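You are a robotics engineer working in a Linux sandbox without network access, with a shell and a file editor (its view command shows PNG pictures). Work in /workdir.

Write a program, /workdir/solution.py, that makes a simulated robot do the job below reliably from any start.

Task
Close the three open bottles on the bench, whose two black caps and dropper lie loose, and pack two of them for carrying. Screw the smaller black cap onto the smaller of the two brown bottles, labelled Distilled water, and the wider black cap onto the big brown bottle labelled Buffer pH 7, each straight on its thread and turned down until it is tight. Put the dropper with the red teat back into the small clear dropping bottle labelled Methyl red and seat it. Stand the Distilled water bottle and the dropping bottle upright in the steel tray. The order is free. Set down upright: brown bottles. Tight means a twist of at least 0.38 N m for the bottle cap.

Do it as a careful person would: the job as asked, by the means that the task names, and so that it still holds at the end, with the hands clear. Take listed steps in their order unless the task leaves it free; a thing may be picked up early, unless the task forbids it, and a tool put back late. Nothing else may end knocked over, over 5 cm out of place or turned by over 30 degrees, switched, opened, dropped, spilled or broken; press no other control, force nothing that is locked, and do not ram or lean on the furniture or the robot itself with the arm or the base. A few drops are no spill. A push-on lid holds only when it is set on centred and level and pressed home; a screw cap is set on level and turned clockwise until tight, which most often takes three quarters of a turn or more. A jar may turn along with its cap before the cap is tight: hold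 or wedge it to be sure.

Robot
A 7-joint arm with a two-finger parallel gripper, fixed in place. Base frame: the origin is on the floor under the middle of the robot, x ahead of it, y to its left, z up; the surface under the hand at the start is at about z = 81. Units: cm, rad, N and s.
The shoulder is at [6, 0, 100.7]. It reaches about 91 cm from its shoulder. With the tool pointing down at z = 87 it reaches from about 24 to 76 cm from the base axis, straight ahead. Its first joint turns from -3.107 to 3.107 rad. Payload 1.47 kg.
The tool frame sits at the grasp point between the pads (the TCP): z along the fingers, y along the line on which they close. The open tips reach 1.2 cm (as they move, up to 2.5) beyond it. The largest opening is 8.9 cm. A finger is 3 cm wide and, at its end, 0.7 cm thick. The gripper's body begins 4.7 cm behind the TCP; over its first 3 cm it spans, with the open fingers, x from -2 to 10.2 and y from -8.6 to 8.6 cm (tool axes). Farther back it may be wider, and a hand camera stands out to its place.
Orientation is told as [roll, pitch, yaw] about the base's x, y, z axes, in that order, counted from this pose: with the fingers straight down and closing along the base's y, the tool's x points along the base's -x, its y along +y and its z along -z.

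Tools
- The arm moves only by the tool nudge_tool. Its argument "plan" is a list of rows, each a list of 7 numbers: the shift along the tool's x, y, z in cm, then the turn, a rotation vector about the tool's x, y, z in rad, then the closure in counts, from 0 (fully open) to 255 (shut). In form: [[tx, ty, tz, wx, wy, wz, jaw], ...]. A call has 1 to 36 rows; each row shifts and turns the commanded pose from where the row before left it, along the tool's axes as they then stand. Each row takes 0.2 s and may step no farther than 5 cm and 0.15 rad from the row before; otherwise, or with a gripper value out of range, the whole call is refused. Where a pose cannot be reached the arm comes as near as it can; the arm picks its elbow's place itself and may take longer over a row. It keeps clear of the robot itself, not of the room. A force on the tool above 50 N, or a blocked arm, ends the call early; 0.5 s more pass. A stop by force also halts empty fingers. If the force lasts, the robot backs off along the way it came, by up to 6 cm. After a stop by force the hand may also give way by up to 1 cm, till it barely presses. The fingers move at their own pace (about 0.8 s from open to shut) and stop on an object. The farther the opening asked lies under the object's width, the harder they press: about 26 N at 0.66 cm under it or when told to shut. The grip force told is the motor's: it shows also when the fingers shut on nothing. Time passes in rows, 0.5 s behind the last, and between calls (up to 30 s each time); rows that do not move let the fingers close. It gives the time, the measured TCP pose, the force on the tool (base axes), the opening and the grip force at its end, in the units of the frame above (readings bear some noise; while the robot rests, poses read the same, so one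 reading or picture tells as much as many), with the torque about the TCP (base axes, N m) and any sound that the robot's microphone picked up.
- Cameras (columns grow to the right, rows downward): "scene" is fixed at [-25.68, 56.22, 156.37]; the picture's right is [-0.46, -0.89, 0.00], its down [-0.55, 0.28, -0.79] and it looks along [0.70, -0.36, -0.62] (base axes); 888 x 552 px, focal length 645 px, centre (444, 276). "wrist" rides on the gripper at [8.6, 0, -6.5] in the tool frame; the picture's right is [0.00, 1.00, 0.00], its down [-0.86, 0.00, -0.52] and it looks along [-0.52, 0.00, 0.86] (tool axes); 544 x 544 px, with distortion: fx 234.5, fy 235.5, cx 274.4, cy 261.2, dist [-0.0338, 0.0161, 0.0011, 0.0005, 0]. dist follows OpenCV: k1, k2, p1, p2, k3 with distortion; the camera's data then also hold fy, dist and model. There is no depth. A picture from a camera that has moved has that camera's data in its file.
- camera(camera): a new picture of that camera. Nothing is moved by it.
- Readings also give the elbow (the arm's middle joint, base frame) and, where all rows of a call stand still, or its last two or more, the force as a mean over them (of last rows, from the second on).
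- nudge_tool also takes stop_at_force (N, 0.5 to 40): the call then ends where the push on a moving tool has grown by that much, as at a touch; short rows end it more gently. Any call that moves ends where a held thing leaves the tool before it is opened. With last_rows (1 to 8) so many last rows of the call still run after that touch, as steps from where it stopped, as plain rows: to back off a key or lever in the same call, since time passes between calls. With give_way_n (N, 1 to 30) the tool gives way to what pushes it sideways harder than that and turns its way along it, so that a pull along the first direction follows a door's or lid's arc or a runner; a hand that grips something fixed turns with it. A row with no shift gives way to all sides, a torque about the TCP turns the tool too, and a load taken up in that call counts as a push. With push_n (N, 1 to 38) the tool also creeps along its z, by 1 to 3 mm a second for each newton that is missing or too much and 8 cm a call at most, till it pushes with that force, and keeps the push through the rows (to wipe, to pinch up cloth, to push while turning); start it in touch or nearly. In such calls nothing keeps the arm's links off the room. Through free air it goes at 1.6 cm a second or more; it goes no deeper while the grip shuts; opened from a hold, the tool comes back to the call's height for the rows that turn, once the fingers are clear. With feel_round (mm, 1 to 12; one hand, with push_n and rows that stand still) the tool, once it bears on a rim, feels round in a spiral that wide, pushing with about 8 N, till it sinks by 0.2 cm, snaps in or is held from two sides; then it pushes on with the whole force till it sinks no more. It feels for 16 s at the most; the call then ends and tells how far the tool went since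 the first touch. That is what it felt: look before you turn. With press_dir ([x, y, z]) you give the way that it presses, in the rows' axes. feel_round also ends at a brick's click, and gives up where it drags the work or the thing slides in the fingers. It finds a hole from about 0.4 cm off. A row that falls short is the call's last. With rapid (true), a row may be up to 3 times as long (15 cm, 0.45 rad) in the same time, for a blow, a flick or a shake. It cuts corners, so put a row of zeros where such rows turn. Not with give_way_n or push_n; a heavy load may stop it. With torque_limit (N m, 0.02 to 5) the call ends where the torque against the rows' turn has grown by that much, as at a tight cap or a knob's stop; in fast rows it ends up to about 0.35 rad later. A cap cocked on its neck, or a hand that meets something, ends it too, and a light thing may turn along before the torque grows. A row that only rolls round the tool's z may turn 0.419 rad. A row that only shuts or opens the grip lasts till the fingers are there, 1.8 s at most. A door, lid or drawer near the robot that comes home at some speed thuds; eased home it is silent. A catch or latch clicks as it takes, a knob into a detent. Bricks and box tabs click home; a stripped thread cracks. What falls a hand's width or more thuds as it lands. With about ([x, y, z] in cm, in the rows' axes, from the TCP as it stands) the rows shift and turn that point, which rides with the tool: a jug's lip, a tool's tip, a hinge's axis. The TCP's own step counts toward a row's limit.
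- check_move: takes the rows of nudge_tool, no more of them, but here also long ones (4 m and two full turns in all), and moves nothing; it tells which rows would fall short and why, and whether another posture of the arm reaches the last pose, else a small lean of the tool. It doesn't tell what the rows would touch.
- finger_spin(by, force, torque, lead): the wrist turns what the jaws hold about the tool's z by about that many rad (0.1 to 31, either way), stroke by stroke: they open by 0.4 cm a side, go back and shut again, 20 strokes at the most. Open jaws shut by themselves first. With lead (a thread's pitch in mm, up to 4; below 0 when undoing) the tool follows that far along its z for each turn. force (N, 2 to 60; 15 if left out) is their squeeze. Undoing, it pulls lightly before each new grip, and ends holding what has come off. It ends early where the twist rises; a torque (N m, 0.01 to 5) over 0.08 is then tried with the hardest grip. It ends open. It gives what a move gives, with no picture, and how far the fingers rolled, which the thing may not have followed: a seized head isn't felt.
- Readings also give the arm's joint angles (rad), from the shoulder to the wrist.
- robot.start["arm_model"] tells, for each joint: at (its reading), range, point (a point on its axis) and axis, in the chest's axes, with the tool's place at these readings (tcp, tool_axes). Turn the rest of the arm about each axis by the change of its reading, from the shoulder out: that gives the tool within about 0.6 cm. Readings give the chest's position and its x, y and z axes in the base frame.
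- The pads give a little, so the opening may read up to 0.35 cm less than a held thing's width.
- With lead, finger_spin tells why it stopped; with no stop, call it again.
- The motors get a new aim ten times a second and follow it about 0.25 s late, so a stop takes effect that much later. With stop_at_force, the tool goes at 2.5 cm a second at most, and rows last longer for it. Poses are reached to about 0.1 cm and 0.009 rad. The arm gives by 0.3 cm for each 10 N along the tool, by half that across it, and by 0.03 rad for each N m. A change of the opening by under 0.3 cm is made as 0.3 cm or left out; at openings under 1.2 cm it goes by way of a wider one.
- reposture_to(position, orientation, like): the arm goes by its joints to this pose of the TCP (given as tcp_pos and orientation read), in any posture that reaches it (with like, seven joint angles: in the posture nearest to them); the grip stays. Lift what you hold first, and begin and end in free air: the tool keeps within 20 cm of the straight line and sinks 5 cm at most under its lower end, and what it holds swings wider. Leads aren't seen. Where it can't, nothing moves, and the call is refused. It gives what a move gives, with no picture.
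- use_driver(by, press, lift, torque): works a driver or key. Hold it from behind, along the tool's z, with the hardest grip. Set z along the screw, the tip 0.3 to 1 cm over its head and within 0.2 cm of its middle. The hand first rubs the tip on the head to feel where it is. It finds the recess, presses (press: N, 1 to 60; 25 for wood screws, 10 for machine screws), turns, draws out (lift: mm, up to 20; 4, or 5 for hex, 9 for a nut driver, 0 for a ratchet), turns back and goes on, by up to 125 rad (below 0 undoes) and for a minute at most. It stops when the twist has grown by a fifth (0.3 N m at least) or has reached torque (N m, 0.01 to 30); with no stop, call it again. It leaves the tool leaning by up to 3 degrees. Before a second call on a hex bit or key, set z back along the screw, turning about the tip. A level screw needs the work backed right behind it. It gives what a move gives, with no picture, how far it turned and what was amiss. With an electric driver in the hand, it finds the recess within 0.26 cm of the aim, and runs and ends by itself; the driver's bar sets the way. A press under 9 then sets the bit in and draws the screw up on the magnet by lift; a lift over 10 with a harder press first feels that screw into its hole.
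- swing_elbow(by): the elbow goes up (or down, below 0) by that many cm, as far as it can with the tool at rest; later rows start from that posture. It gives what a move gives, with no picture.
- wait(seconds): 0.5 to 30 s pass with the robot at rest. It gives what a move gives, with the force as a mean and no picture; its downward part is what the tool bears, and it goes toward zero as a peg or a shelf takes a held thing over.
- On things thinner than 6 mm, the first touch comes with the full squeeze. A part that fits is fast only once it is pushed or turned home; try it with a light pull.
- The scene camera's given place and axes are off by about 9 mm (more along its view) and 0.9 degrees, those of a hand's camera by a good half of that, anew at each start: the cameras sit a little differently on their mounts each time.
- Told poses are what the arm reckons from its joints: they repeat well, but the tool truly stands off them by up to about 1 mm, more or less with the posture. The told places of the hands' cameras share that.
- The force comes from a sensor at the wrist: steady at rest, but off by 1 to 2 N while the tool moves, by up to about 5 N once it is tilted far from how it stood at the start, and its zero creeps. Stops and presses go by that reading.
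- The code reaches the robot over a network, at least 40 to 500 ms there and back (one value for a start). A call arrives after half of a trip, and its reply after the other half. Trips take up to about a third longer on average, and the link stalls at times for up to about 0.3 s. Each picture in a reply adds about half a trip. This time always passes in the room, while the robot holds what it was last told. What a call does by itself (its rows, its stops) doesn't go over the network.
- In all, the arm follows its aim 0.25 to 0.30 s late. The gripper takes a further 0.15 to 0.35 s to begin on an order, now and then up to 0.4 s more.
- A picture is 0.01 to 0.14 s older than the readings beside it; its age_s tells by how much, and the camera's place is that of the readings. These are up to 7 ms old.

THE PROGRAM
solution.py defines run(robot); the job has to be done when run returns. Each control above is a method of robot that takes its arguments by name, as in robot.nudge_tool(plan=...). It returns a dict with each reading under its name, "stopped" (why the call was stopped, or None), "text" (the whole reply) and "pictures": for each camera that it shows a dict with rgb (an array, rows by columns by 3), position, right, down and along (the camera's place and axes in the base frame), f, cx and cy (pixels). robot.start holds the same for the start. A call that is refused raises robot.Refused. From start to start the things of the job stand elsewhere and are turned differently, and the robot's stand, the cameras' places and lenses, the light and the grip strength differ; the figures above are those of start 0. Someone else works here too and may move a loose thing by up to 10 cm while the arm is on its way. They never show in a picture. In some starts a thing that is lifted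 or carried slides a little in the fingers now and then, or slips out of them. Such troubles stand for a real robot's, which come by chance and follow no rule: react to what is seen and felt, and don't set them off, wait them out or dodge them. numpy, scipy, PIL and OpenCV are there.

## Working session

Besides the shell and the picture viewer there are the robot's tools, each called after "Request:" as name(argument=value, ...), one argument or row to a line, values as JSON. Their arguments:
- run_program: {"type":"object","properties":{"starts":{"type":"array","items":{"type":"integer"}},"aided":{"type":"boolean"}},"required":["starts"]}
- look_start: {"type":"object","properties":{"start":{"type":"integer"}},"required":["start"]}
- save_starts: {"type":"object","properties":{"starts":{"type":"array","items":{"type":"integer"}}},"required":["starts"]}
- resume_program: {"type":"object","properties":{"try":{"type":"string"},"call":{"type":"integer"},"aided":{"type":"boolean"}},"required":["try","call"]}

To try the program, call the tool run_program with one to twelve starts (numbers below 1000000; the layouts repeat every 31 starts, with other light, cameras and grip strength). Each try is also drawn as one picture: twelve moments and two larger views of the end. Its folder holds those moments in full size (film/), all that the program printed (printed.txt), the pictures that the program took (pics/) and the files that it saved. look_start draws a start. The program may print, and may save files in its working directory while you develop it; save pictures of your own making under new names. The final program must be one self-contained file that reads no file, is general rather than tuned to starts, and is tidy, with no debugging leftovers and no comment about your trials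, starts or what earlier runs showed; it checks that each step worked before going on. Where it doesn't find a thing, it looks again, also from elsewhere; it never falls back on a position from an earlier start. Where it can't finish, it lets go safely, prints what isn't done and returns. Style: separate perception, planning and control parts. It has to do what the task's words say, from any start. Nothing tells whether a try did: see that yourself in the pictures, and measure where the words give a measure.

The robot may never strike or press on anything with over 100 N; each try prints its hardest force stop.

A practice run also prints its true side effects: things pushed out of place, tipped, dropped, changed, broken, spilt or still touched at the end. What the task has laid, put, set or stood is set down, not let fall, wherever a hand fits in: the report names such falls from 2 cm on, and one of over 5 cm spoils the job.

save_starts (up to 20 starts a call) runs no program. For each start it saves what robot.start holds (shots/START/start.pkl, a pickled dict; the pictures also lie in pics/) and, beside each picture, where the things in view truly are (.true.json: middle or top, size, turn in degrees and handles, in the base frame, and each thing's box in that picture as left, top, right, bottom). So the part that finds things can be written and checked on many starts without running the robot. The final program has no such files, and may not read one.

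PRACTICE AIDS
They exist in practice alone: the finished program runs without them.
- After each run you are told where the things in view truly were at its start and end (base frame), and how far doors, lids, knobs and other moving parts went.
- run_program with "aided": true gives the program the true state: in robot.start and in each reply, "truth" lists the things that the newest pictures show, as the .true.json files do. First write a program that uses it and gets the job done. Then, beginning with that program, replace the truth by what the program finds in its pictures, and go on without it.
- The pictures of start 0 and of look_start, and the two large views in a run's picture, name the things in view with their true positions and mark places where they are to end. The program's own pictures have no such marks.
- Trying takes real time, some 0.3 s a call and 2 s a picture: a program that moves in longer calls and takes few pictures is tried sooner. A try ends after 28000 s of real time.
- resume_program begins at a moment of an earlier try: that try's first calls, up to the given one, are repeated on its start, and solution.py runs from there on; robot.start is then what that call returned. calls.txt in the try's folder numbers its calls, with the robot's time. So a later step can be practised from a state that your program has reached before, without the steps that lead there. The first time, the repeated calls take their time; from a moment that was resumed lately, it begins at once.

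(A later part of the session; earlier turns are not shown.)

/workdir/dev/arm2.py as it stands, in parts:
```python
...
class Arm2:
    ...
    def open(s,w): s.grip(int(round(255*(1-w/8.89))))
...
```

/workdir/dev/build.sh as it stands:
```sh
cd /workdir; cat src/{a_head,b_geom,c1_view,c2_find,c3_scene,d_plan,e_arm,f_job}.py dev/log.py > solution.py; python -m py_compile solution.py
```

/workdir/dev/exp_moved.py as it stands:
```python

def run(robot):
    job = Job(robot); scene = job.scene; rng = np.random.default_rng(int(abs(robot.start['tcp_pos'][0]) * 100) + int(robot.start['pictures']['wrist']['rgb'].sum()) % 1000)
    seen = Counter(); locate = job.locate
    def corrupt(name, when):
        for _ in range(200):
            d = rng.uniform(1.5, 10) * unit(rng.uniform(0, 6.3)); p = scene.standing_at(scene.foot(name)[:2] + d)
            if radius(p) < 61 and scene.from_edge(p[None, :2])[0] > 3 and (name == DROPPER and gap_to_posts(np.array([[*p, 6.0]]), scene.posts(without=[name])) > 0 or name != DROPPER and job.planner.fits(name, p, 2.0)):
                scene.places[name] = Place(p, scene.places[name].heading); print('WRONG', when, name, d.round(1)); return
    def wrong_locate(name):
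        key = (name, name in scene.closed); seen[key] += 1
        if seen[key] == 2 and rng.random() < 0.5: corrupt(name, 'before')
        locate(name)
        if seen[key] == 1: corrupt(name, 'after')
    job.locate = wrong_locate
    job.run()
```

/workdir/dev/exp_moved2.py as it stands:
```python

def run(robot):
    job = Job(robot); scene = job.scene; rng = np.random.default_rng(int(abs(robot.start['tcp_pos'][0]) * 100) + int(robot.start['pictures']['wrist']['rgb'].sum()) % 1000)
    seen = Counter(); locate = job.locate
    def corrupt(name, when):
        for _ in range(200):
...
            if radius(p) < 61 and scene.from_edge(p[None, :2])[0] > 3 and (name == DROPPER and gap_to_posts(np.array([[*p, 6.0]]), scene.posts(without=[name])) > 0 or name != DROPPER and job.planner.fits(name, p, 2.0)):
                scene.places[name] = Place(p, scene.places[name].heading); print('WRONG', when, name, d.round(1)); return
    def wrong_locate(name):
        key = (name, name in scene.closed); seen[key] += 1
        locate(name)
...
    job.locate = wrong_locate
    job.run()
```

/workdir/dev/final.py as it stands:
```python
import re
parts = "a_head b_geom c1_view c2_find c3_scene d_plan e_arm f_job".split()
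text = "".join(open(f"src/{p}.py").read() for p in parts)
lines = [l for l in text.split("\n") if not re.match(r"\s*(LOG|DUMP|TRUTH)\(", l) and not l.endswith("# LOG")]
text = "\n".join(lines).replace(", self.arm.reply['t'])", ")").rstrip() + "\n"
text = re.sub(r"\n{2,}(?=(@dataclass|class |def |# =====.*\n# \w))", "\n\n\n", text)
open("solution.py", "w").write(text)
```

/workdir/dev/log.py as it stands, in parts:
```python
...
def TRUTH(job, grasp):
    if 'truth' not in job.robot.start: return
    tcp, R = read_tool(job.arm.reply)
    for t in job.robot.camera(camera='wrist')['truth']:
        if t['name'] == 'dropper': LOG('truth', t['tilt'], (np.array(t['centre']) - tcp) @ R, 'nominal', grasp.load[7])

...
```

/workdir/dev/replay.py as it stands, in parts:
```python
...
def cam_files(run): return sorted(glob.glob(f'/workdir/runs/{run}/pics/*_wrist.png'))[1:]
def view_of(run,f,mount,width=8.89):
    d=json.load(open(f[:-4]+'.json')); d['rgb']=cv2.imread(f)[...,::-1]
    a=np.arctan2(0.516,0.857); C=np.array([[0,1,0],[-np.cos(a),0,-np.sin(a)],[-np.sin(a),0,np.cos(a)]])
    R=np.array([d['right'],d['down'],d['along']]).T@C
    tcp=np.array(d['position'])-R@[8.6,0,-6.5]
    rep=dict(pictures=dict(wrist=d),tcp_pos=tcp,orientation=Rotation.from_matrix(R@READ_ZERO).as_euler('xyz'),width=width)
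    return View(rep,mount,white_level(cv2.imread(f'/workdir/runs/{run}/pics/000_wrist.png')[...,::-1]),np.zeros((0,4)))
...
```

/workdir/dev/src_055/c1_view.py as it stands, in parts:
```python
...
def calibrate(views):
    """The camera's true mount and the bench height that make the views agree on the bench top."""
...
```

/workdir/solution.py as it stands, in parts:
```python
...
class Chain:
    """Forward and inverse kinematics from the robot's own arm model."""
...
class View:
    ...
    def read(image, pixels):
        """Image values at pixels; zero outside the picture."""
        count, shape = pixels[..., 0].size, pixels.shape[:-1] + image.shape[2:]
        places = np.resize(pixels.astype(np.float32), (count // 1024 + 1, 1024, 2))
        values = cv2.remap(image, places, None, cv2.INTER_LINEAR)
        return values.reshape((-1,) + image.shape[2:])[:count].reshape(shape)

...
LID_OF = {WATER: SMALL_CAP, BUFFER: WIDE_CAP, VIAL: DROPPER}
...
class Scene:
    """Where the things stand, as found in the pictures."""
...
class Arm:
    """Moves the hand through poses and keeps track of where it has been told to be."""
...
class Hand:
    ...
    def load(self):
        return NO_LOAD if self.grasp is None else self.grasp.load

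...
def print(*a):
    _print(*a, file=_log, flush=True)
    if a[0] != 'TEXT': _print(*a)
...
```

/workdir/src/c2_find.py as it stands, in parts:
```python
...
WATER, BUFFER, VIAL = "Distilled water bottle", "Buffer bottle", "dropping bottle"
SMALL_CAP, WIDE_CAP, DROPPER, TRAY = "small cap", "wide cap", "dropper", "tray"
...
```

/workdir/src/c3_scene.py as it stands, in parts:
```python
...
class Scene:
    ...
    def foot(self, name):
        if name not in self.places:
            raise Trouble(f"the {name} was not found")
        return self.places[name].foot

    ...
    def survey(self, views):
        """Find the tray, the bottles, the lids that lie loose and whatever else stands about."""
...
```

```bash
cd /workdir; python - <<'E'
s=open('dev/exp_moved.py').read()
s=s.replace("""        if seen[key] == 2 and rng.random() < 0.5: corrupt(name, 'before')
""","").replace("if seen[key] == 1: corrupt","if seen[key] == 1 and name in LID_OF and not key[1]: corrupt").replace("rng.uniform(1.5, 10)","rng.uniform(1.2, 5)")
open('dev/exp_moved2.py','w').write(s)
E
bash dev/build.sh; cat dev/exp_moved2.py >> solution.py; python -m py_compile solution.py; tail -12 solution.py | cut -c1-150
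```

```text
    seen = Counter(); locate = job.locate
    def corrupt(name, when):
        for _ in range(200):
            d = rng.uniform(1.2, 5) * unit(rng.uniform(0, 6.3)); p = scene.standing_at(scene.foot(name)[:2] + d)
            if radius(p) < 61 and scene.from_edge(p[None, :2])[0] > 3 and (name == DROPPER and gap_to_posts(np.array([[*p, 6.0]]), scene.posts(without
                scene.places[name] = Place(p, scene.places[name].heading); print('WRONG', when, name, d.round(1)); return
    def wrong_locate(name):
        key = (name, name in scene.closed); seen[key] += 1
        locate(name)
        if seen[key] == 1 and name in LID_OF and not key[1]: corrupt(name, 'after')
    job.locate = wrong_locate
    job.run()
```

Request:
run_program(
  starts=[415,421],
  aided=true,
)

```text
start 415: the program ran to its end; ended at 1095 s after 504 calls; force stops 0; side effects: none; picture: runs/058_start415/film.png
truly, at the start (base frame, cm): reagent bottle middle [31.4, 28.2, 90.6], turned 15.0 degrees; reagent bottle middle [8.5, 45.9, 92.3], turned 74.0 degrees; dropping bottle middle [53.1, 25.3, 85.2], turned 50.0 degrees; steel tray top [43.1, 51.6, 81.3], turned -45.0 degrees
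truly, at the end (base frame, cm): reagent bottle middle [40.0, 54.7, 91.0], turned 12.0 degrees; reagent bottle middle [8.6, 45.9, 92.3], turned 77.0 degrees; dropping bottle middle [45.7, 46.5, 85.6], turned -3.0 degrees; steel tray top [43.1, 51.6, 81.3], turned -45.0 degrees; bottle cap middle [40.0, 54.7, 99.5], turned 127.0 degrees; bottle cap middle [8.6, 45.9, 102.7], turned -100.0 degrees; dropper middle [45.7, 46.5, 88.2], turned -174.0 degrees
truly, parts that move: end socket cover turns from 0 (shut) to 140 (open) degrees: -0 at the start, -0 to -0 on the way, -0 at the end; stirrer plate stir dial turns from 0 (shut) to 180 (open) degrees: 0 at the start, 0 to 0 on the way, 0 at the end; end cupboard right drawer slides from 0 (shut) to 360 (open) mm: 0 at the start, 0 to 0 on the way, 0 at the end
WRONG after Distilled water bottle [ 2.6 -3.8]
Looking again: the Distilled water bottle is no longer where it was. 104.8
The small cap is on, with a twist of 0.44 N m.
WRONG after Buffer bottle [ 3.6 -1.1]
Looking again: the Buffer bottle is no longer where it was. 398.1
The wide cap is on, with a twist of 0.55 N m.
WRONG after dropping bottle [-0.4  4.5]
Looking again: the dropping bottle is no longer where it was. 797.4
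All done. 1094.9

start 421: the program ran to its end; ended at 1147 s after 472 calls; force stops 0; side effects: none; picture: runs/058_start421/film.png
truly, at the start (base frame, cm): reagent bottle middle [41.8, 5.6, 90.6], turned 39.0 degrees; reagent bottle middle [7.1, 40.5, 92.3], turned -178.0 degrees; dropping bottle middle [34.8, 13.6, 85.2], turned 43.0 degrees; steel tray top [43.1, 44.6, 81.3], turned -45.0 degrees; dropper middle [23.7, 30.8, 82.1], turned -45.0 degrees
truly, at the end (base frame, cm): reagent bottle middle [40.2, 47.6, 91.0], turned 75.0 degrees; reagent bottle middle [7.1, 40.5, 92.3], turned -178.0 degrees; dropping bottle middle [45.7, 39.5, 85.6], turned -12.0 degrees; steel tray top [43.1, 44.6, 81.3], turned -45.0 degrees; bottle cap middle [40.2, 47.6, 99.5], turned 92.0 degrees; bottle cap middle [7.1, 40.5, 102.7], turned -180.0 degrees; dropper middle [45.7, 39.5, 88.2], turned 126.0 degrees
truly, parts that move: stirrer plate stir dial turns from 0 (shut) to 180 (open) degrees: 0 at the start, 0 to 0 on the way, 0 at the end; end socket cover turns from 0 (shut) to 140 (open) degrees: -0 at the start, -0 to -0 on the way, -0 at the end; end cupboard right drawer slides from 0 (shut) to 360 (open) mm: 0 at the start, 0 to 0 on the way, 0 at the end; stirrer plate heat dial turns from 270 (shut) to 0 (open) degrees: 270 at the start, 270 to 270 on the way, 270 at the end
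The small cap is on, with a twist of 0.42 N m.
WRONG after Buffer bottle [ 1.  -1.6]
Looking again: the Buffer bottle is no longer where it was. 371.3
The wide cap is on, with a twist of 0.52 N m.
WRONG after dropping bottle [-0.9 -1.2]
Looking again: the dropping bottle is no longer where it was. 826.8
All done. 1146.4
```

```bash
cd /workdir; python dev/final.py; python dev/lint.py; python -m py_compile solution.py; grep -c -E "LOG|DUMP|TRUTH|truth|open\(|pickle" solution.py; (for r in "0 16" "16 31"; do python dev/dry.py plain $r 2>&1 | cut -c1-200 & done; wait); sed -n '/^# Job/,$p' solution.py
```

```text
0
23 Dis[46.5 33.3]r52 Buf[31.3 64.6]r69 dro[69.4 44. ]r77 {'RELOCATE Buff': 1, 'All done.': 1} 7s
24 Dis[49.5 22.9]r49 Buf[14.9 63.3]r64 dro[37.6 23.8]r40 {'RELOCATE Buff': 1, 'All done.': 1} 7s
1 Dis[49.1 12.9]r45 Buf[18.7 62.3]r64 dro[33.2 36.6]r46 {'RELOCATE Buff': 1, 'All done.': 1} 6s
2 Dis[37.3 40. ]r51 Buf[19.7 73.5]r75 dro[55.1 28.7]r57 {'RELOCATE Buff': 1, 'All done.': 1} 7s
4 Dis[41.2 20.4]r41 Buf[15.8 69.7]r70 dro[63.8 49.8]r76 {'RELOCATE Buff': 1, 'All done.': 1} 7s
11 Dis[37.1 17.2]r36 Buf[23.4 63.6]r66 dro[32.6 28.8]r39 {'RELOCATE Buff': 1, 'All done.': 1} 6s
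14 Dis[24.5 25.1]r31 Buf[11.6 66.8]r67 dro[62.9 36.8]r68 {'RELOCATE Buff': 1, 'All done.': 1} 5s
# Job
# ======================================================================================

TRIES = 6
NEAR_HOME = 4.0                 # a bottle this near to where it stood is in its place


def planned(plan, what):
    if plan is None:
        raise Trouble(f"there is no room to {what}")
    return plan


class Job:
    """Looks at the bench, does the next step that is open, and looks again."""

    def __init__(self, robot):
        self.robot, self.scene = robot, Scene()
        self.chain, self.arm = Chain(robot.start), Arm(robot)
        self.planner, self.hand = Planner(self.chain, self.scene), Hand(self.arm)
        self.white, self.calibrated = white_level(robot.start["pictures"]["wrist"]["rgb"]), False
        self.failures = Counter()       # for each step; None stands for getting clear and looking round
        self.fast = set()               # bottles whose lid is known to be tight or seated
        self.homes = {}                 # where things stood before they were moved for room
        self.clear_height = 0.0         # from here up, the hand is clear of what it works on

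    def astray(self):
        """How far each joint is from the posture with the elbow up."""
        usual = self.chain.solve(self.arm.pose)
        return np.zeros(7) if usual is None else np.abs(self.arm.joints - usual)

    def go(self, goal):
        """Move through free air; the dropper goes low and slowly."""
        arm, hand = self.arm, self.hand
        if self.astray()[0] > 0.35:
            arm.raise_elbow()
        gently = hand.grasp is not None and hand.grasp.name == DROPPER
        poses = self.planner.route(arm.pose, arm.joints, goal, hand.balls(), low=gently)
        stop = arm.follow(polyline([arm.pose] + poses, 1.5) if gently else poses)
        self.clear_height = 0.0
        if hand.grasp is not None:
            hand.check_hold()
        if stop:
            raise Trouble(f"the arm was stopped on its way: {stop}")

    def unwind(self):
        """Bring an arm that has wound itself up back to its usual posture, high over the bench."""
        if self.arm.pose is not None:
            if self.astray()[4] < 1.5:
                return
            self.go(self.planner.raised(self.arm.pose, HOME[2], False))
        self.arm.reposture(HOME, self.chain.solve(HOME))

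    def view(self):
        return View(self.arm.picture(), self.scene.mount, self.white, self.hand.load())

    def views_from(self, poses):
        views = []
        for pose in poses:
            self.go(pose)
            views.append(self.view())
        return views

    def survey(self):
        """Find everything; where something is missing, look from other places as well."""
        scene, views = self.scene, []
        wanted = {TRAY, *LID_OF, *scene.loose_lids()}
        self.unwind()
        for shift in (0.0, 0.25, -0.25):
            views += self.views_from(survey_poses(shift))
            if not self.calibrated:
                scene.mount, scene.bench = calibrate(views)
                self.calibrated = True
            scene.survey(views)
            if scene.places.keys() >= wanted:
                return

    def locate(self, name):
        """Measure a thing's place from close by."""
        views = self.views_from(self.planner.close_ups(name, self.hand.balls()))
        self.scene.places[name] = self.scene.measure(name, views)

    def approach(self, name, hover):
        """Go to just over a thing and see that it is still there."""
        self.go(hover)
        self.clear_height = hover[2]
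        self.scene.measure(name, [self.view()])

    def take(self, grasp):
        self.arm.set_opening(grasp.opening)
        self.approach(grasp.name, grasp.hover)
        self.hand.take(grasp)

    def lift_lid(self, grasp):
        self.take(grasp)
        del self.scene.places[grasp.name]
        self.arm.move(grasp.hover, step=1.0)
        self.hand.check_hold()

    def move_thing(self, name, goal):
        """Carry an upright thing to a place; if that fails, set down what is still in the fingers."""
        arm, hand = self.arm, self.hand
        grasp, poses = planned(self.planner.carry(name, goal), f"carry the {name}")
        self.take(grasp)
        try:
            hand.carry(poses)
        except Trouble as trouble:
            self.clear_height = arm.tcp[2] + grasp.rise
            if arm.opening > EMPTY_OPENING:
                way, rest = way_out([grasp.pose] + poses, arm.tcp, to_start=not isinstance(trouble, Slip))
                grasp.width = arm.opening
                hand.lead(way)
                hand.set_down(rest)
            raise
        self.scene.places[name] = Place(goal)

    def with_room(self, plan, what, *names):
        """A plan; if there is none as things stand, one of these things goes to the nearest spot that allows one."""
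        if plan() is None:
            spots = ((name, self.planner.better_spot(name, plan)) for name in names)
            name, spot = planned(next((pair for pair in spots if pair[1] is not None), None), what)
            self.locate(name)
            self.homes.setdefault(name, self.scene.foot(name))
            self.move_thing(name, spot)
            self.locate(name)
        return planned(plan(), what)

    def fetch_cap(self, cap):
        self.locate(cap)
        centring, grasp = self.with_room(lambda: self.planner.cap_grasps(cap), f"take the {cap}", cap)
        self.take(centring)
        self.hand.let_go()
        self.arm.rise(centring.rise)
        self.lift_lid(grasp)

    def screw_cap(self, bottle):
        arm, hand, planner, cap = self.arm, self.hand, self.planner, LID_OF[bottle]
        self.locate(bottle)
        rim = self.with_room(lambda: planner.screw_pose(bottle), f"screw on the {cap}", bottle)
        if bottle in self.scene.closed:
            self.take(planner.screw_grasp(bottle, rim))
        else:
            self.fetch_cap(cap)
            self.approach(bottle, shifted(rim, CAP_HOVER * UP))
            hand.set_cap_on(rim)
            self.scene.closed.add(bottle)
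        pose = np.r_[arm.tcp[:2], rim[2] - CAP_DEPTH, rim[3:]]
        hand.run_down(pose)
        twists = []
        while len(twists) < 3 and max(twists, default=0.0) < TWIST_AIM[bottle]:
            twists.append(hand.tighten(pose, TWIST_AIM[bottle]))
        if max(twists) < TIGHT:
            raise Trouble(f"the {cap} did not get tight")
        print(f"The {cap} is on, with a twist of {max(twists):.2f} N m.")
        self.fast.add(bottle)

    def insert_dropper(self, bottle):
        arm, hand, planner = self.arm, self.hand, self.planner
        self.locate(bottle)
        self.with_room(lambda: planner.insertion(dropper_load()), "put in the dropper", bottle)
        self.locate(DROPPER)
        grasp = self.with_room(planner.dropper_grasp, "take the dropper", *LID_OF)
        hover = shifted(planned(planner.insertion(grasp.load), "put in the dropper"), 10.0 * UP)
        self.lift_lid(grasp)
        arm.move(planner.inward(arm.pose, hand.balls()), step=1.0)
        hand.check_hold()
        views = self.views_from(planner.beside(hover, hand.balls()) + [hover])
        load = fit_held_dropper(views, grasp.load)
        if load is None:
            raise Trouble("the dropper hangs askew in the fingers")
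        if not self.scene.vial_below(views[-1]):
            raise Trouble(f"the {bottle} is no longer where it was")
        seat = planned(planner.insertion(load), "put in the dropper")
        self.go(shifted(seat, 9.0 * UP))
        self.clear_height = hover[2]
        if not hand.seat_dropper(seat):
            raise Trouble("the dropper did not snap in")
        self.scene.closed.add(bottle)
        self.fast.add(bottle)

    def pack(self, bottle):
        self.locate(bottle)
        self.move_thing(bottle, planned(self.planner.tray_spot(bottle), f"stand the {bottle} in the tray"))

    def bring_back(self, bottle):
        self.locate(bottle)
        spots = self.planner.spots_round(bottle, self.homes[bottle], NEAR_HOME - 1.0, 0.4)
        self.move_thing(bottle, planned(next(spots, None), f"stand the {bottle} back in its place"))

    def rise_clear(self):
        if self.arm.tcp[2] < self.clear_height - 0.3:
            self.arm.rise(self.clear_height - self.arm.tcp[2])

    def withdraw(self):
        """Put back a lid that is not on its bottle, let go, and rise clear."""
        hand, grasp = self.hand, self.hand.grasp
        loose = grasp and grasp.name in self.scene.loose_lids()
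        if loose and hand.holds():
            self.rise_clear()
            self.go(self.planner.lead_in(grasp, hand.balls()))
            hand.put_back()
        elif grasp:
            hand.let_go()
        self.rise_clear()

    def open_steps(self):
        feet = {name: self.scene.foot(name) for name in LID_OF.keys() & self.scene.places.keys()}
        packed = {name for name, foot in feet.items() if self.scene.in_tray(foot, 4.0)}
        back = {name for name, foot in feet.items() if np.linalg.norm(self.homes.get(name, foot) - foot) < NEAR_HOME}
        steps = ((self.screw_cap, WATER, self.fast), (self.screw_cap, BUFFER, self.fast),
                 (self.bring_back, BUFFER, back), (self.pack, WATER, packed),
                 (self.insert_dropper, VIAL, self.fast), (self.pack, VIAL, packed))
        return [(step, name) for step, name, done in steps if name not in done]

    def next_step(self):
        """Each bottle's steps go in their order, and packing waits for the caps to leave the tray;
        a step that keeps failing lets the other bottles go first."""
        firsts = {}
        for step, name in self.open_steps():
            firsts.setdefault(name, (step, name))
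        ready = [work for work in firsts.values() if self.failures[work] < TRIES]
        if any(step == self.screw_cap for step, _ in ready):
            ready = [(step, name) for step, name in ready if step != self.pack]
        return min(ready, key=lambda work: self.failures[work] // 3, default=None)

    def run(self):
        while self.failures[None] < TRIES:
            work = None
            try:
                self.withdraw()
                self.survey()
                work = self.next_step()
                if work is None:
                    self.go(HOME)
                    break
                step, name = work
                step(name)
            except Trouble as trouble:
                print(f"Looking again: {trouble}.")
                self.failures[work] += 1
        else:
            self.let_go_safely()
        left = [f"{step.__name__.replace('_', ' ')} ({name})" for step, name in self.open_steps()]
        print("Not done: " + ", ".join(left) if left else "All done.")

    def let_go_safely(self):
        """Lower whatever is still held until it rests, open the fingers and rise."""
        if self.hand.holds():
            self.arm.rise(self.scene.bench - self.arm.tcp[2], step=0.5, stop_at_force=5.0)
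        self.arm.set_opening(MAX_OPENING)
        self.arm.rise(8.0, stop_at_force=10.0)


def run(robot):
    Job(robot).run()
```

```bash
cd /workdir; python - <<'E'
def sub(p,a,b):
    s=open(p).read(); assert a in s,(p,a); open(p,'w').write(s.replace(a,b))
sub('src/f_job.py',"""        self.robot, self.scene = robot, Scene()
        self.chain, self.arm = Chain(robot.start), Arm(robot)
""","""        self.scene, self.chain, self.arm = Scene(), Chain(robot.start), Arm(robot)
""")
sub('dev/log.py','job.robot','job.arm.robot')
E
python dev/final.py; python dev/lint.py; python -m py_compile solution.py; grep -n "self.robot" solution.py | cut -c1-90; cp solution.py dev/final_059.py; md5sum solution.py
```

```text
1088:        self.robot, self.reply = robot, robot.start
1117:        except self.robot.Refused as refusal:
1123:        self.call(self.robot.nudge_tool, plan=[[*map(float, row), self.jaw] for row i
1166:        self.call(self.robot.reposture_to, position=pose[:3].tolist(), orientation=or
1171:        self.call(self.robot.swing_elbow, by=20.0)
1184:        self.call(self.robot.wait, seconds=0.5)
1188:        return {**self.reply, **self.robot.camera(camera="wrist")}
45ba1d81ea0dafa9e57efb9e0b3174e8  solution.py
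```

Request:
run_program(
  starts=[422,423,424,425,426,428,429,430,431,432,433,434],
)

```text
start 422: the program ran to its end; ended at 797 s after 336 calls; force stops 0; side effects: none; picture: runs/059_start422/film.png
truly, at the start (base frame, cm): reagent bottle middle [51.7, 29.4, 90.6], turned -48.0 degrees; reagent bottle middle [6.3, 59.5, 92.3], turned -150.0 degrees; dropping bottle middle [31.2, 19.5, 85.2], turned 121.0 degrees; steel tray top [43.1, 51.6, 81.3], turned -45.0 degrees
truly, at the end (base frame, cm): reagent bottle middle [40.1, 54.6, 91.0], turned -29.0 degrees; reagent bottle middle [6.4, 59.5, 92.3], turned -149.0 degrees; dropping bottle middle [45.6, 46.7, 85.6], turned 58.0 degrees; steel tray top [43.1, 51.6, 81.3], turned -45.0 degrees; bottle cap middle [40.1, 54.6, 99.5], turned 125.0 degrees; dropper middle [45.6, 46.7, 88.2], turned 117.0 degrees
truly, parts that move: end socket cover turns from 0 (shut) to 140 (open) degrees: -0 at the start, -0 to -0 on the way, -0 at the end; stirrer plate stir dial turns from 0 (shut) to 180 (open) degrees: 0 at the start, 0 to 0 on the way, 0 at the end; stirrer plate heat dial turns from 270 (shut) to 0 (open) degrees: 270 at the start, 270 to 270 on the way, 270 at the end; end cupboard right drawer slides from 0 (shut) to 360 (open) mm: 0 at the start, 0 to 0 on the way, 0 at the end
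The small cap is on, with a twist of 0.47 N m.
The wide cap is on, with a twist of 0.59 N m.
All done.

start 423: the program ran to its end; ended at 712 s after 345 calls; force stops 0; side effects: none; picture: runs/059_start423/film.png
truly, at the start (base frame, cm): reagent bottle middle [34.7, 29.6, 90.6], turned -18.0 degrees; reagent bottle middle [19.0, 52.7, 92.3], turned -49.0 degrees; dropping bottle middle [56.6, 19.1, 85.2], turned -113.0 degrees; steel tray top [46.6, 48.1, 81.3], turned -45.0 degrees; dropper middle [27.3, 34.4, 82.1], turned -45.0 degrees
truly, at the end (base frame, cm): reagent bottle middle [43.5, 51.2, 91.0], turned -25.0 degrees; reagent bottle middle [19.0, 52.6, 92.3], turned -45.0 degrees; dropping bottle middle [49.2, 43.0, 85.6], turned -164.0 degrees; steel tray top [46.7, 48.1, 81.3], turned -45.0 degrees; bottle cap middle [43.5, 51.2, 99.5], turned 109.0 degrees; bottle cap middle [19.0, 52.6, 102.7], turned 86.0 degrees; dropper middle [49.2, 43.0, 88.2], turned 141.0 degrees
truly, parts that move: stirrer plate stir dial turns from 0 (shut) to 180 (open) degrees: 0 at the start, 0 to 0 on the way, 0 at the end; stirrer plate heat dial turns from 270 (shut) to 0 (open) degrees: 270 at the start, 270 to 270 on the way, 270 at the end; end socket cover turns from 0 (shut) to 140 (open) degrees: -0 at the start, -0 to -0 on the way, -0 at the end; end cupboard right drawer slides from 0 (shut) to 360 (open) mm: 0 at the start, 0 to 0 on the way, 0 at the end
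The small cap is on, with a twist of 0.44 N m.
The wide cap is on, with a twist of 0.58 N m.
All done.

start 424: the program ran to its end; ended at 761 s after 352 calls; force stops 0; side effects: none; picture: runs/059_start424/film.png
truly, at the start (base frame, cm): reagent bottle middle [30.3, 43.5, 90.6], turned 97.0 degrees; reagent bottle middle [12.7, 57.4, 92.3], turned 177.0 degrees; dropping bottle middle [43.8, 15.4, 85.2], turned -91.0 degrees; steel tray top [50.2, 44.5, 81.3], turned -45.0 degrees; dropper middle [30.8, 30.8, 82.1], turned -45.0 degrees
truly, at the end (base frame, cm): reagent bottle middle [47.3, 47.6, 91.0], turned 62.0 degrees; reagent bottle middle [12.7, 57.4, 92.3], turned 178.0 degrees; dropping bottle middle [52.8, 39.5, 85.6], turned -148.0 degrees; steel tray top [50.2, 44.5, 81.3], turned -45.0 degrees; bottle cap middle [47.3, 47.6, 99.5], turned 106.0 degrees; dropper middle [52.8, 39.5, 88.2], turned 112.0 degrees; bottle cap middle [12.7, 57.4, 102.7], turned -92.0 degrees
truly, parts that move: stirrer plate stir dial turns from 0 (shut) to 180 (open) degrees: 0 at the start, 0 to 0 on the way, 0 at the end; end socket cover turns from 0 (shut) to 140 (open) degrees: -0 at the start, -0 to -0 on the way, -0 at the end; stirrer plate heat dial turns from 270 (shut) to 0 (open) degrees: 270 at the start, 270 to 270 on the way, 270 at the end; end cupboard right drawer slides from 0 (shut) to 360 (open) mm: 0 at the start, 0 to 0 on the way, 0 at the end
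The small cap is on, with a twist of 0.44 N m.
The wide cap is on, with a twist of 0.62 N m.
All done.

start 425: the program ran to its end; ended at 735 s after 361 calls; force stops 0; side effects: none; picture: runs/059_start425/film.png
truly, at the start (base frame, cm): reagent bottle middle [39.2, 15.4, 90.6], turned 46.0 degrees; reagent bottle middle [4.2, 42.9, 92.3], turned 151.0 degrees; dropping bottle middle [45.7, 21.7, 85.2], turned -142.0 degrees; steel tray top [43.1, 44.6, 81.3], turned -45.0 degrees; dropper middle [23.7, 30.8, 82.1], turned -45.0 degrees
truly, at the end (base frame, cm): reagent bottle middle [40.1, 47.6, 91.0], turned 58.0 degrees; reagent bottle middle [4.2, 42.8, 92.3], turned 150.0 degrees; dropping bottle middle [45.7, 39.6, 85.6], turned 160.0 degrees; steel tray top [43.1, 44.6, 81.3], turned -45.0 degrees; bottle cap middle [40.1, 47.6, 99.5], turned 120.0 degrees; dropper middle [45.7, 39.6, 88.2], turned 112.0 degrees; bottle cap middle [4.2, 42.8, 102.7], turned 167.0 degrees
truly, parts that move: stirrer plate stir dial turns from 0 (shut) to 180 (open) degrees: 0 at the start, 0 to 0 on the way, 0 at the end; end socket cover turns from 0 (shut) to 140 (open) degrees: -0 at the start, -0 to -0 on the way, -0 at the end; stirrer plate heat dial turns from 270 (shut) to 0 (open) degrees: 270 at the start, 270 to 270 on the way, 270 at the end; end cupboard right drawer slides from 0 (shut) to 360 (open) mm: 0 at the start, 0 to 0 on the way, 0 at the end
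The small cap is on, with a twist of 0.43 N m.
The wide cap is on, with a twist of 0.57 N m.
All done.

start 426: the program ran to its end; ended at 1012 s after 454 calls; force stops 0; side effects: none; picture: runs/059_start426/film.png
truly, at the start (base frame, cm): reagent bottle middle [46.5, 33.3, 90.6], turned 161.0 degrees; reagent bottle middle [31.3, 64.6, 92.3], turned 113.0 degrees; dropping bottle middle [69.4, 44.0, 85.2], turned 9.0 degrees; steel tray top [50.2, 51.6, 81.3], turned -45.0 degrees; sponge middle [-3.6, 71.4, 82.6]
truly, at the end (base frame, cm): reagent bottle middle [47.2, 54.5, 91.0], turned 174.0 degrees; reagent bottle middle [31.6, 64.5, 92.3], turned 111.0 degrees; dropping bottle middle [52.8, 46.4, 85.6], turned 44.0 degrees; steel tray top [50.2, 51.6, 81.3], turned -45.0 degrees; bottle cap middle [47.2, 54.5, 99.5], turned 99.0 degrees; bottle cap middle [31.6, 64.5, 102.7], turned 75.0 degrees; dropper middle [52.8, 46.4, 88.2], turned 155.0 degrees
truly, parts that move: end socket cover turns from 0 (shut) to 140 (open) degrees: -0 at the start, -0 to -0 on the way, -0 at the end; stirrer plate stir dial turns from 0 (shut) to 180 (open) degrees: 0 at the start, 0 to 0 on the way, 0 at the end; stirrer plate heat dial turns from 270 (shut) to 0 (open) degrees: 270 at the start, 270 to 270 on the way, 270 at the end; end cupboard right drawer slides from 0 (shut) to 360 (open) mm: 0 at the start, 0 to 0 on the way, 0 at the end
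The small cap is on, with a twist of 0.46 N m.
The wide cap is on, with a twist of 0.54 N m.
Looking again: the dropping bottle is no longer where it was.
All done.

start 428: the program ran to its end; ended at 657 s after 337 calls; force stops 0; side effects: none; picture: runs/059_start428/film.png
truly, at the start (base frame, cm): reagent bottle middle [42.5, 33.4, 90.6], turned -171.0 degrees; reagent bottle middle [15.3, 54.5, 92.3], turned -38.0 degrees; dropping bottle middle [52.9, 29.0, 85.2], turned -64.0 degrees; steel tray top [50.2, 51.6, 81.3], turned -45.0 degrees; dropper middle [30.8, 37.9, 82.1], turned -45.0 degrees
truly, at the end (base frame, cm): reagent bottle middle [47.1, 54.7, 91.0], turned -176.0 degrees; reagent bottle middle [15.3, 54.6, 92.3], turned -38.0 degrees; dropping bottle middle [52.7, 46.7, 85.6], turned -127.0 degrees; steel tray top [50.2, 51.6, 81.3], turned -45.0 degrees; bottle cap middle [15.3, 54.6, 102.7], turned 72.0 degrees; bottle cap middle [47.1, 54.7, 99.5], turned 125.0 degrees; dropper middle [52.7, 46.7, 88.2], turned 112.0 degrees
truly, parts that move: stirrer plate stir dial turns from 0 (shut) to 180 (open) degrees: 0 at the start, 0 to 0 on the way, 0 at the end; stirrer plate heat dial turns from 270 (shut) to 0 (open) degrees: 270 at the start, 270 to 270 on the way, 270 at the end; end socket cover turns from 0 (shut) to 140 (open) degrees: -0 at the start, -0 to -0 on the way, -0 at the end; end cupboard right drawer slides from 0 (shut) to 360 (open) mm: 0 at the start, 0 to 0 on the way, 0 at the end
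The small cap is on, with a twist of 0.47 N m.
The wide cap is on, with a twist of 0.55 N m.
All done.

start 429: the program ran to its end; ended at 788 s after 377 calls; force stops 0; side effects: none; picture: runs/059_start429/film.png
truly, at the start (base frame, cm): reagent bottle middle [34.6, 30.3, 90.6], turned -146.0 degrees; reagent bottle middle [13.1, 57.9, 92.3], turned -80.0 degrees; dropping bottle middle [46.2, 6.7, 85.2], turned -176.0 degrees; steel tray top [39.6, 48.1, 81.3], turned -45.0 degrees; weighing beaker middle [63.6, 4.3, 84.0], turned -75.0 degrees; comparison tube middle [59.4, 25.8, 82.0], turned -135.0 degrees
truly, at the end (base frame, cm): reagent bottle middle [36.5, 51.0, 91.0], turned -158.0 degrees; reagent bottle middle [13.1, 58.0, 92.3], turned -81.0 degrees; dropping bottle middle [42.2, 43.0, 85.6], turned 157.0 degrees; steel tray top [39.6, 48.1, 81.3], turned -45.0 degrees; bottle cap middle [36.5, 51.0, 99.5], turned 117.0 degrees; dropper middle [42.2, 43.0, 88.2], turned 122.0 degrees; bottle cap middle [13.1, 58.0, 102.7], turned -117.0 degrees
truly, parts that move: end socket cover turns from 0 (shut) to 140 (open) degrees: -0 at the start, -0 to -0 on the way, -0 at the end; stirrer plate stir dial turns from 0 (shut) to 180 (open) degrees: 0 at the start, 0 to 0 on the way, 0 at the end; stirrer plate heat dial turns from 270 (shut) to 0 (open) degrees: 270 at the start, 270 to 270 on the way, 270 at the end; end cupboard right drawer slides from 0 (shut) to 360 (open) mm: 0 at the start, 0 to 0 on the way, 0 at the end
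The small cap is on, with a twist of 0.46 N m.
The wide cap is on, with a twist of 0.60 N m.
Looking again: the dropping bottle is no longer where it was.
All done.

start 430: the program ran to its end; ended at 688 s after 343 calls; force stops 0; side effects: none; picture: runs/059_start430/film.png
truly, at the start (base frame, cm): reagent bottle middle [41.7, 19.7, 90.6], turned 6.0 degrees; reagent bottle middle [20.6, 46.8, 92.3], turned 64.0 degrees; dropping bottle middle [71.1, 34.5, 85.2], turned -160.0 degrees; steel tray top [46.6, 48.1, 81.3], turned -45.0 degrees; dropper middle [27.3, 34.4, 82.1], turned -45.0 degrees
truly, at the end (base frame, cm): reagent bottle middle [43.7, 51.0, 91.0], turned 22.0 degrees; reagent bottle middle [20.7, 46.9, 92.3], turned 61.0 degrees; dropping bottle middle [49.2, 43.0, 85.6], turned -120.0 degrees; steel tray top [46.6, 48.1, 81.3], turned -45.0 degrees; bottle cap middle [20.7, 46.9, 102.7], turned 68.0 degrees; bottle cap middle [43.7, 51.0, 99.5], turned 112.0 degrees; dropper middle [49.2, 43.0, 88.2], turned -149.0 degrees
truly, parts that move: end socket cover turns from 0 (shut) to 140 (open) degrees: -0 at the start, -0 to -0 on the way, -0 at the end; stirrer plate stir dial turns from 0 (shut) to 180 (open) degrees: 0 at the start, 0 to 0 on the way, 0 at the end; stirrer plate heat dial turns from 270 (shut) to 0 (open) degrees: 270 at the start, 270 to 270 on the way, 270 at the end; end cupboard right drawer slides from 0 (shut) to 360 (open) mm: 0 at the start, 0 to 0 on the way, 0 at the end
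The small cap is on, with a twist of 0.43 N m.
The wide cap is on, with a twist of 0.62 N m.
All done.

start 431: the program ran to its end; ended at 1040 s after 432 calls; force stops 0; side effects: none; picture: runs/059_start431/film.png
truly, at the start (base frame, cm): reagent bottle middle [44.1, 5.9, 90.6], turned 41.0 degrees; reagent bottle middle [2.6, 44.9, 92.3], turned 38.0 degrees; dropping bottle middle [58.8, 2.3, 85.2], turned 54.0 degrees; steel tray top [46.7, 41.0, 81.3], turned -45.0 degrees
truly, at the end (base frame, cm): reagent bottle middle [43.7, 44.2, 91.0], turned 57.0 degrees; reagent bottle middle [2.4, 45.0, 92.3], turned 33.0 degrees; dropping bottle middle [49.2, 36.1, 85.6], turned 21.0 degrees; steel tray top [46.7, 41.0, 81.3], turned -45.0 degrees; bottle cap middle [43.7, 44.2, 99.5], turned 101.0 degrees; dropper middle [49.2, 36.1, 88.2], turned 166.0 degrees; bottle cap middle [2.4, 45.0, 102.7], turned 87.0 degrees
truly, parts that move: stirrer plate stir dial turns from 0 (shut) to 180 (open) degrees: 0 at the start, 0 to 0 on the way, 0 at the end; end socket cover turns from 0 (shut) to 140 (open) degrees: -0 at the start, -0 to -0 on the way, -0 at the end; stirrer plate heat dial turns from 270 (shut) to 0 (open) degrees: 270 at the start, 270 to 270 on the way, 270 at the end; end cupboard right drawer slides from 0 (shut) to 360 (open) mm: 0 at the start, 0 to 0 on the way, 0 at the end
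The small cap is on, with a twist of 0.51 N m.
The wide cap is on, with a twist of 0.57 N m.
Looking again: the thing has slipped out of the fingers.
Looking again: the dropping bottle is no longer where it was.
All done.

start 432: the program ran to its end; ended at 818 s after 343 calls; force stops 0; side effects: none; picture: runs/059_start432/film.png
truly, at the start (base frame, cm): reagent bottle middle [27.8, 30.6, 90.6], turned -136.0 degrees; reagent bottle middle [2.2, 45.9, 92.3], turned -14.0 degrees; dropping bottle middle [55.9, 8.5, 85.2], turned 99.0 degrees; steel tray top [39.6, 48.1, 81.3], turned -45.0 degrees
truly, at the end (base frame, cm): reagent bottle middle [36.5, 51.2, 91.0], turned -144.0 degrees; reagent bottle middle [2.2, 45.9, 92.3], turned -13.0 degrees; dropping bottle middle [42.1, 43.1, 85.6], turned 64.0 degrees; steel tray top [39.6, 48.1, 81.3], turned -45.0 degrees; bottle cap middle [36.5, 51.2, 99.5], turned 130.0 degrees; dropper middle [42.1, 43.1, 88.2], turned 114.0 degrees; bottle cap middle [2.2, 45.9, 102.7], turned -96.0 degrees
truly, parts that move: end socket cover turns from 0 (shut) to 140 (open) degrees: -0 at the start, -0 to -0 on the way, -0 at the end; stirrer plate stir dial turns from 0 (shut) to 180 (open) degrees: 0 at the start, 0 to 0 on the way, 0 at the end; stirrer plate heat dial turns from 270 (shut) to 0 (open) degrees: 270 at the start, 270 to 270 on the way, 270 at the end; end cupboard right drawer slides from 0 (shut) to 360 (open) mm: 0 at the start, 0 to 0 on the way, 0 at the end
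The small cap is on, with a twist of 0.42 N m.
The wide cap is on, with a twist of 0.59 N m.
All done.

start 433: the program ran to its end; ended at 666 s after 336 calls; force stops 0; side effects: none; picture: runs/059_start433/film.png
truly, at the start (base frame, cm): reagent bottle middle [50.5, 13.3, 90.6], turned 94.0 degrees; reagent bottle middle [7.3, 60.7, 92.3], turned 161.0 degrees; dropping bottle middle [37.7, 39.4, 85.2], turned 121.0 degrees; steel tray top [46.6, 48.1, 81.3], turned -45.0 degrees
truly, at the end (base frame, cm): reagent bottle middle [49.7, 45.1, 91.0], turned 118.0 degrees; reagent bottle middle [7.3, 60.7, 92.3], turned 163.0 degrees; dropping bottle middle [41.5, 50.6, 85.6], turned 176.0 degrees; steel tray top [46.7, 48.1, 81.3], turned -45.0 degrees; bottle cap middle [49.7, 45.1, 99.5], turned 112.0 degrees; dropper middle [41.5, 50.6, 88.2], turned -108.0 degrees
truly, parts that move: end socket cover turns from 0 (shut) to 140 (open) degrees: -0 at the start, -0 to -0 on the way, -0 at the end; stirrer plate stir dial turns from 0 (shut) to 180 (open) degrees: 0 at the start, 0 to 0 on the way, 0 at the end; stirrer plate heat dial turns from 270 (shut) to 0 (open) degrees: 270 at the start, 270 to 270 on the way, 270 at the end; end cupboard right drawer slides from 0 (shut) to 360 (open) mm: 0 at the start, 0 to 0 on the way, 0 at the end
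The small cap is on, with a twist of 0.46 N m.
The wide cap is on, with a twist of 0.59 N m.
All done.

start 434: the program ran to its end; ended at 715 s after 346 calls; force stops 0; side effects: none; picture: runs/059_start434/film.png
truly, at the start (base frame, cm): reagent bottle middle [49.4, 4.8, 90.6], turned -28.0 degrees; reagent bottle middle [25.7, 57.9, 92.3], turned -21.0 degrees; dropping bottle middle [65.5, 16.4, 85.2], turned -77.0 degrees; steel tray top [50.2, 44.6, 81.3], turned -45.0 degrees
truly, at the end (base frame, cm): reagent bottle middle [47.2, 47.5, 91.0], turned -13.0 degrees; reagent bottle middle [25.7, 57.8, 92.3], turned -25.0 degrees; dropping bottle middle [52.9, 39.6, 85.6], turned -131.0 degrees; steel tray top [50.2, 44.6, 81.3], turned -45.0 degrees; bottle cap middle [47.2, 47.5, 99.5], turned 120.0 degrees; bottle cap middle [25.7, 57.8, 102.7], turned -114.0 degrees; dropper middle [52.9, 39.6, 88.2], turned 114.0 degrees
truly, parts that move: stirrer plate stir dial turns from 0 (shut) to 180 (open) degrees: 0 at the start, 0 to 0 on the way, 0 at the end; stirrer plate heat dial turns from 270 (shut) to 0 (open) degrees: 270 at the start, 270 to 270 on the way, 270 at the end; end socket cover turns from 0 (shut) to 140 (open) degrees: -0 at the start, -0 to -0 on the way, -0 at the end; end cupboard right drawer slides from 0 (shut) to 360 (open) mm: 0 at the start, 0 to 0 on the way, 0 at the end
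The small cap is on, with a twist of 0.42 N m.
The wide cap is on, with a twist of 0.60 N m.
All done.
```

```bash
cd /workdir; md5sum solution.py dev/final_059.py; cat > dev/x8.py <<'E'
exec(open('/workdir/dev/replay.py').read())
def surveys(run):
    F=cam_files(run); P=np.array([json.load(open(f[:-4]+'.json'))['position'] for f in F]); return F,P,[i for i in range(len(F)-6) if np.abs(P[i:i+7]-P[:7]).max()<1.0]
if __name__=='__main__':
  for run in ('059_start426','059_start429','059_start431'):
    F,P,S=surveys(run); T=[float(l.split()[1]) for l in open(f'runs/{run}/calls.txt') if 'camera' in l]
    print(run,[(s,T[s],(S+[len(F)])[k+1]-s-7) for k,s in enumerate(S)])
    for k,s in enumerate(S[:-1]):
        if k>=2: print('   ',k,[P[i].round(0).tolist() for i in range(s+7,S[k+1])])
E
python dev/x8.py | cut -c1-330
python - <<'E'
import cv2,glob,numpy as np
ims=[]
for r in ('059_start422','059_start433'):
    f=sorted(glob.glob(f'runs/{r}/pics/*wrist.png'))
    for k in (-7,-6):
        im=cv2.resize(cv2.imread(f[k])[:450],None,fx=.6,fy=.6); im=np.uint8(255*(im/255.)**.6); cv2.putText(im,r[4:],(5,20),0,0.6,(0,255,0),2); ims.append(im)
cv2.imwrite('view/ends.png',np.hstack(ims))
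E
```

```text
45ba1d81ea0dafa9e57efb9e0b3174e8  solution.py
45ba1d81ea0dafa9e57efb9e0b3174e8  dev/final_059.py
059_start426 [(0, 5.8, 9), (16, 225.2, 16), (39, 456.5, 4), (50, 536.2, 4), (61, 623.9, 10), (78, 762.1, 10), (95, 896.9, 4), (106, 977.8, 0)]
    2 [[33.0, 56.0, 119.0], [26.0, 56.0, 121.0], [18.0, 57.0, 119.0], [28.0, 64.0, 116.0]]
    3 [[52.0, 29.0, 116.0], [45.0, 32.0, 117.0], [42.0, 39.0, 116.0], [52.0, 38.0, 113.0]]
    4 [[70.0, 35.0, 104.0], [68.0, 43.0, 106.0], [60.0, 46.0, 104.0], [37.0, 35.0, 99.0], [30.0, 36.0, 101.0], [25.0, 42.0, 99.0], [21.0, 28.0, 95.0], [64.0, 37.0, 112.0], [64.0, 37.0, 120.0], [70.0, 37.0, 112.0]]
    5 [[66.0, 37.0, 105.0], [62.0, 42.0, 106.0], [57.0, 47.0, 104.0], [38.0, 34.0, 99.0], [31.0, 35.0, 101.0], [26.0, 41.0, 99.0], [22.0, 27.0, 95.0], [70.0, 37.0, 112.0], [58.0, 36.0, 112.0], [64.0, 37.0, 112.0]]
    6 [[66.0, 37.0, 109.0], [62.0, 42.0, 110.0], [57.0, 47.0, 108.0], [67.0, 46.0, 107.0]]
059_start429 [(0, 6.6, 9), (16, 178.2, 9), (32, 384.0, 4), (43, 460.9, 3), (53, 515.8, 10), (70, 653.0, 4), (81, 756.9, 0)]
    2 [[41.0, 27.0, 116.0], [33.0, 29.0, 117.0], [30.0, 35.0, 116.0], [41.0, 37.0, 111.0]]
    3 [[48.0, 0.0, 105.0], [44.0, 7.0, 106.0], [45.0, 14.0, 105.0]]
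    4 [[48.0, -7.0, 105.0], [45.0, 0.0, 106.0], [47.0, 7.0, 105.0], [27.0, 33.0, 100.0], [16.0, 25.0, 115.0], [14.0, 37.0, 100.0], [10.0, 25.0, 95.0], [48.0, -9.0, 112.0], [38.0, -3.0, 112.0], [43.0, -6.0, 112.0]]
    5 [[48.0, -7.0, 109.0], [45.0, 0.0, 110.0], [46.0, 7.0, 109.0], [55.0, 0.0, 104.0]]
059_start431 [(0, 7.1, 9), (16, 233.7, 9), (32, 434.4, 4), (43, 545.3, 7), (57, 660.3, 3), (67, 725.9, 10), (84, 898.0, 4), (95, 1000.5, 0)]
    2 [[47.0, -1.0, 116.0], [43.0, 6.0, 117.0], [43.0, 13.0, 116.0], [53.0, 7.0, 111.0]]
    3 [[60.0, -5.0, 105.0], [57.0, 2.0, 106.0], [58.0, 10.0, 105.0], [34.0, 24.0, 100.0], [21.0, 19.0, 115.0], [22.0, 32.0, 100.0], [17.0, 18.0, 95.0]]
    4 [[60.0, -4.0, 105.0], [57.0, 2.0, 106.0], [58.0, 10.0, 105.0]]
    5 [[67.0, 1.0, 105.0], [62.0, 7.0, 106.0], [63.0, 14.0, 105.0], [34.0, 31.0, 100.0], [23.0, 28.0, 109.0], [21.0, 38.0, 100.0], [35.0, 46.0, 95.0], [55.0, 9.0, 112.0], [65.0, 16.0, 112.0], [60.0, 13.0, 112.0]]
    6 [[66.0, 0.0, 109.0], [62.0, 7.0, 110.0], [63.0, 14.0, 109.0], [73.0, 8.0, 104.0]]
```

View /workdir/view/ends.png

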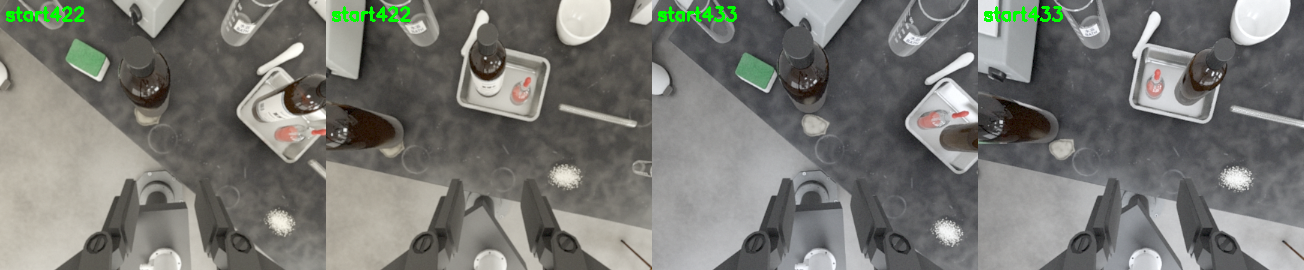

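```bash
cd /workdir; cat > dev/x9.py <<'E'
__name__='x'; exec(open('/workdir/dev/x8.py').read())
for run,ks in (('059_start426',(4,5)),('059_start429',(3,4)),('059_start431',(3,4,5))):
    F,P,S=surveys(run); mount,bench=calibrate([view_of(run,f,np.zeros(7)) for f in F[:7]])
    for k in ks:
        sc=Scene(); sc.bench=bench; sc.closed={WATER,BUFFER}; sc.survey([view_of(run,f,mount,5.4) for f in F[S[k]:S[k]+7]])
        print(run,k,'vial',sc.foot(VIAL)[:2].round(1),'dropper',sc.foot(DROPPER)[:2].round(1),round(sc.places[DROPPER].heading,2))
E
python dev/x9.py; awk '$2>600 && $2<665' runs/059_start431/calls.txt | tr '\n' ';' | cut -c1-700
```

```text
059_start426 4 vial [69.6 43.9] dropper [30.9 37.9] 0.79
059_start426 5 vial [63.6 43.4] dropper [31.8 37.1] 0.79
059_start429 3 vial [46.2  6.8] dropper [20.3 34.4] 0.79
059_start429 4 vial [46.8 -0. ] dropper [20.3 34.4] 0.79
059_start431 3 vial [59.   2.4] dropper [27.3 27.5] 0.79
059_start431 4 vial [59.   2.5] dropper [27.3 34.1] -2.13
059_start431 5 vial [64.4  7.4] dropper [27.3 34. ] -2.13
269 600.4 s swing_elbow;270 608.7 s nudge_tool;271 610.8 s nudge_tool;272 611.2 s camera;273 614.9 s nudge_tool;274 615.3 s camera;275 616.9 s swing_elbow;276 620.9 s nudge_tool;277 621.2 s camera;278 624.0 s nudge_tool;279 625.5 s swing_elbow;280 629.2 s nudge_tool;281 629.6 s camera;282 634.1 s nudge_tool;283 635.6 s wait;284 637.3 s nudge_tool;285 639.4 s nudge_tool;286 643.0 s nudge_tool;287 644.2 s swing_elbow;288 647.3 s nudge_tool;289 649.1 s nudge_tool;290 650.6 s swing_elbow;291 658.8 s nudge_tool;292 659.9 s nudge_tool;293 660.3 s camera;294 661.6 s swing_elbow;295 664.4 s nudge_tool;296 664.8 s camera;
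```

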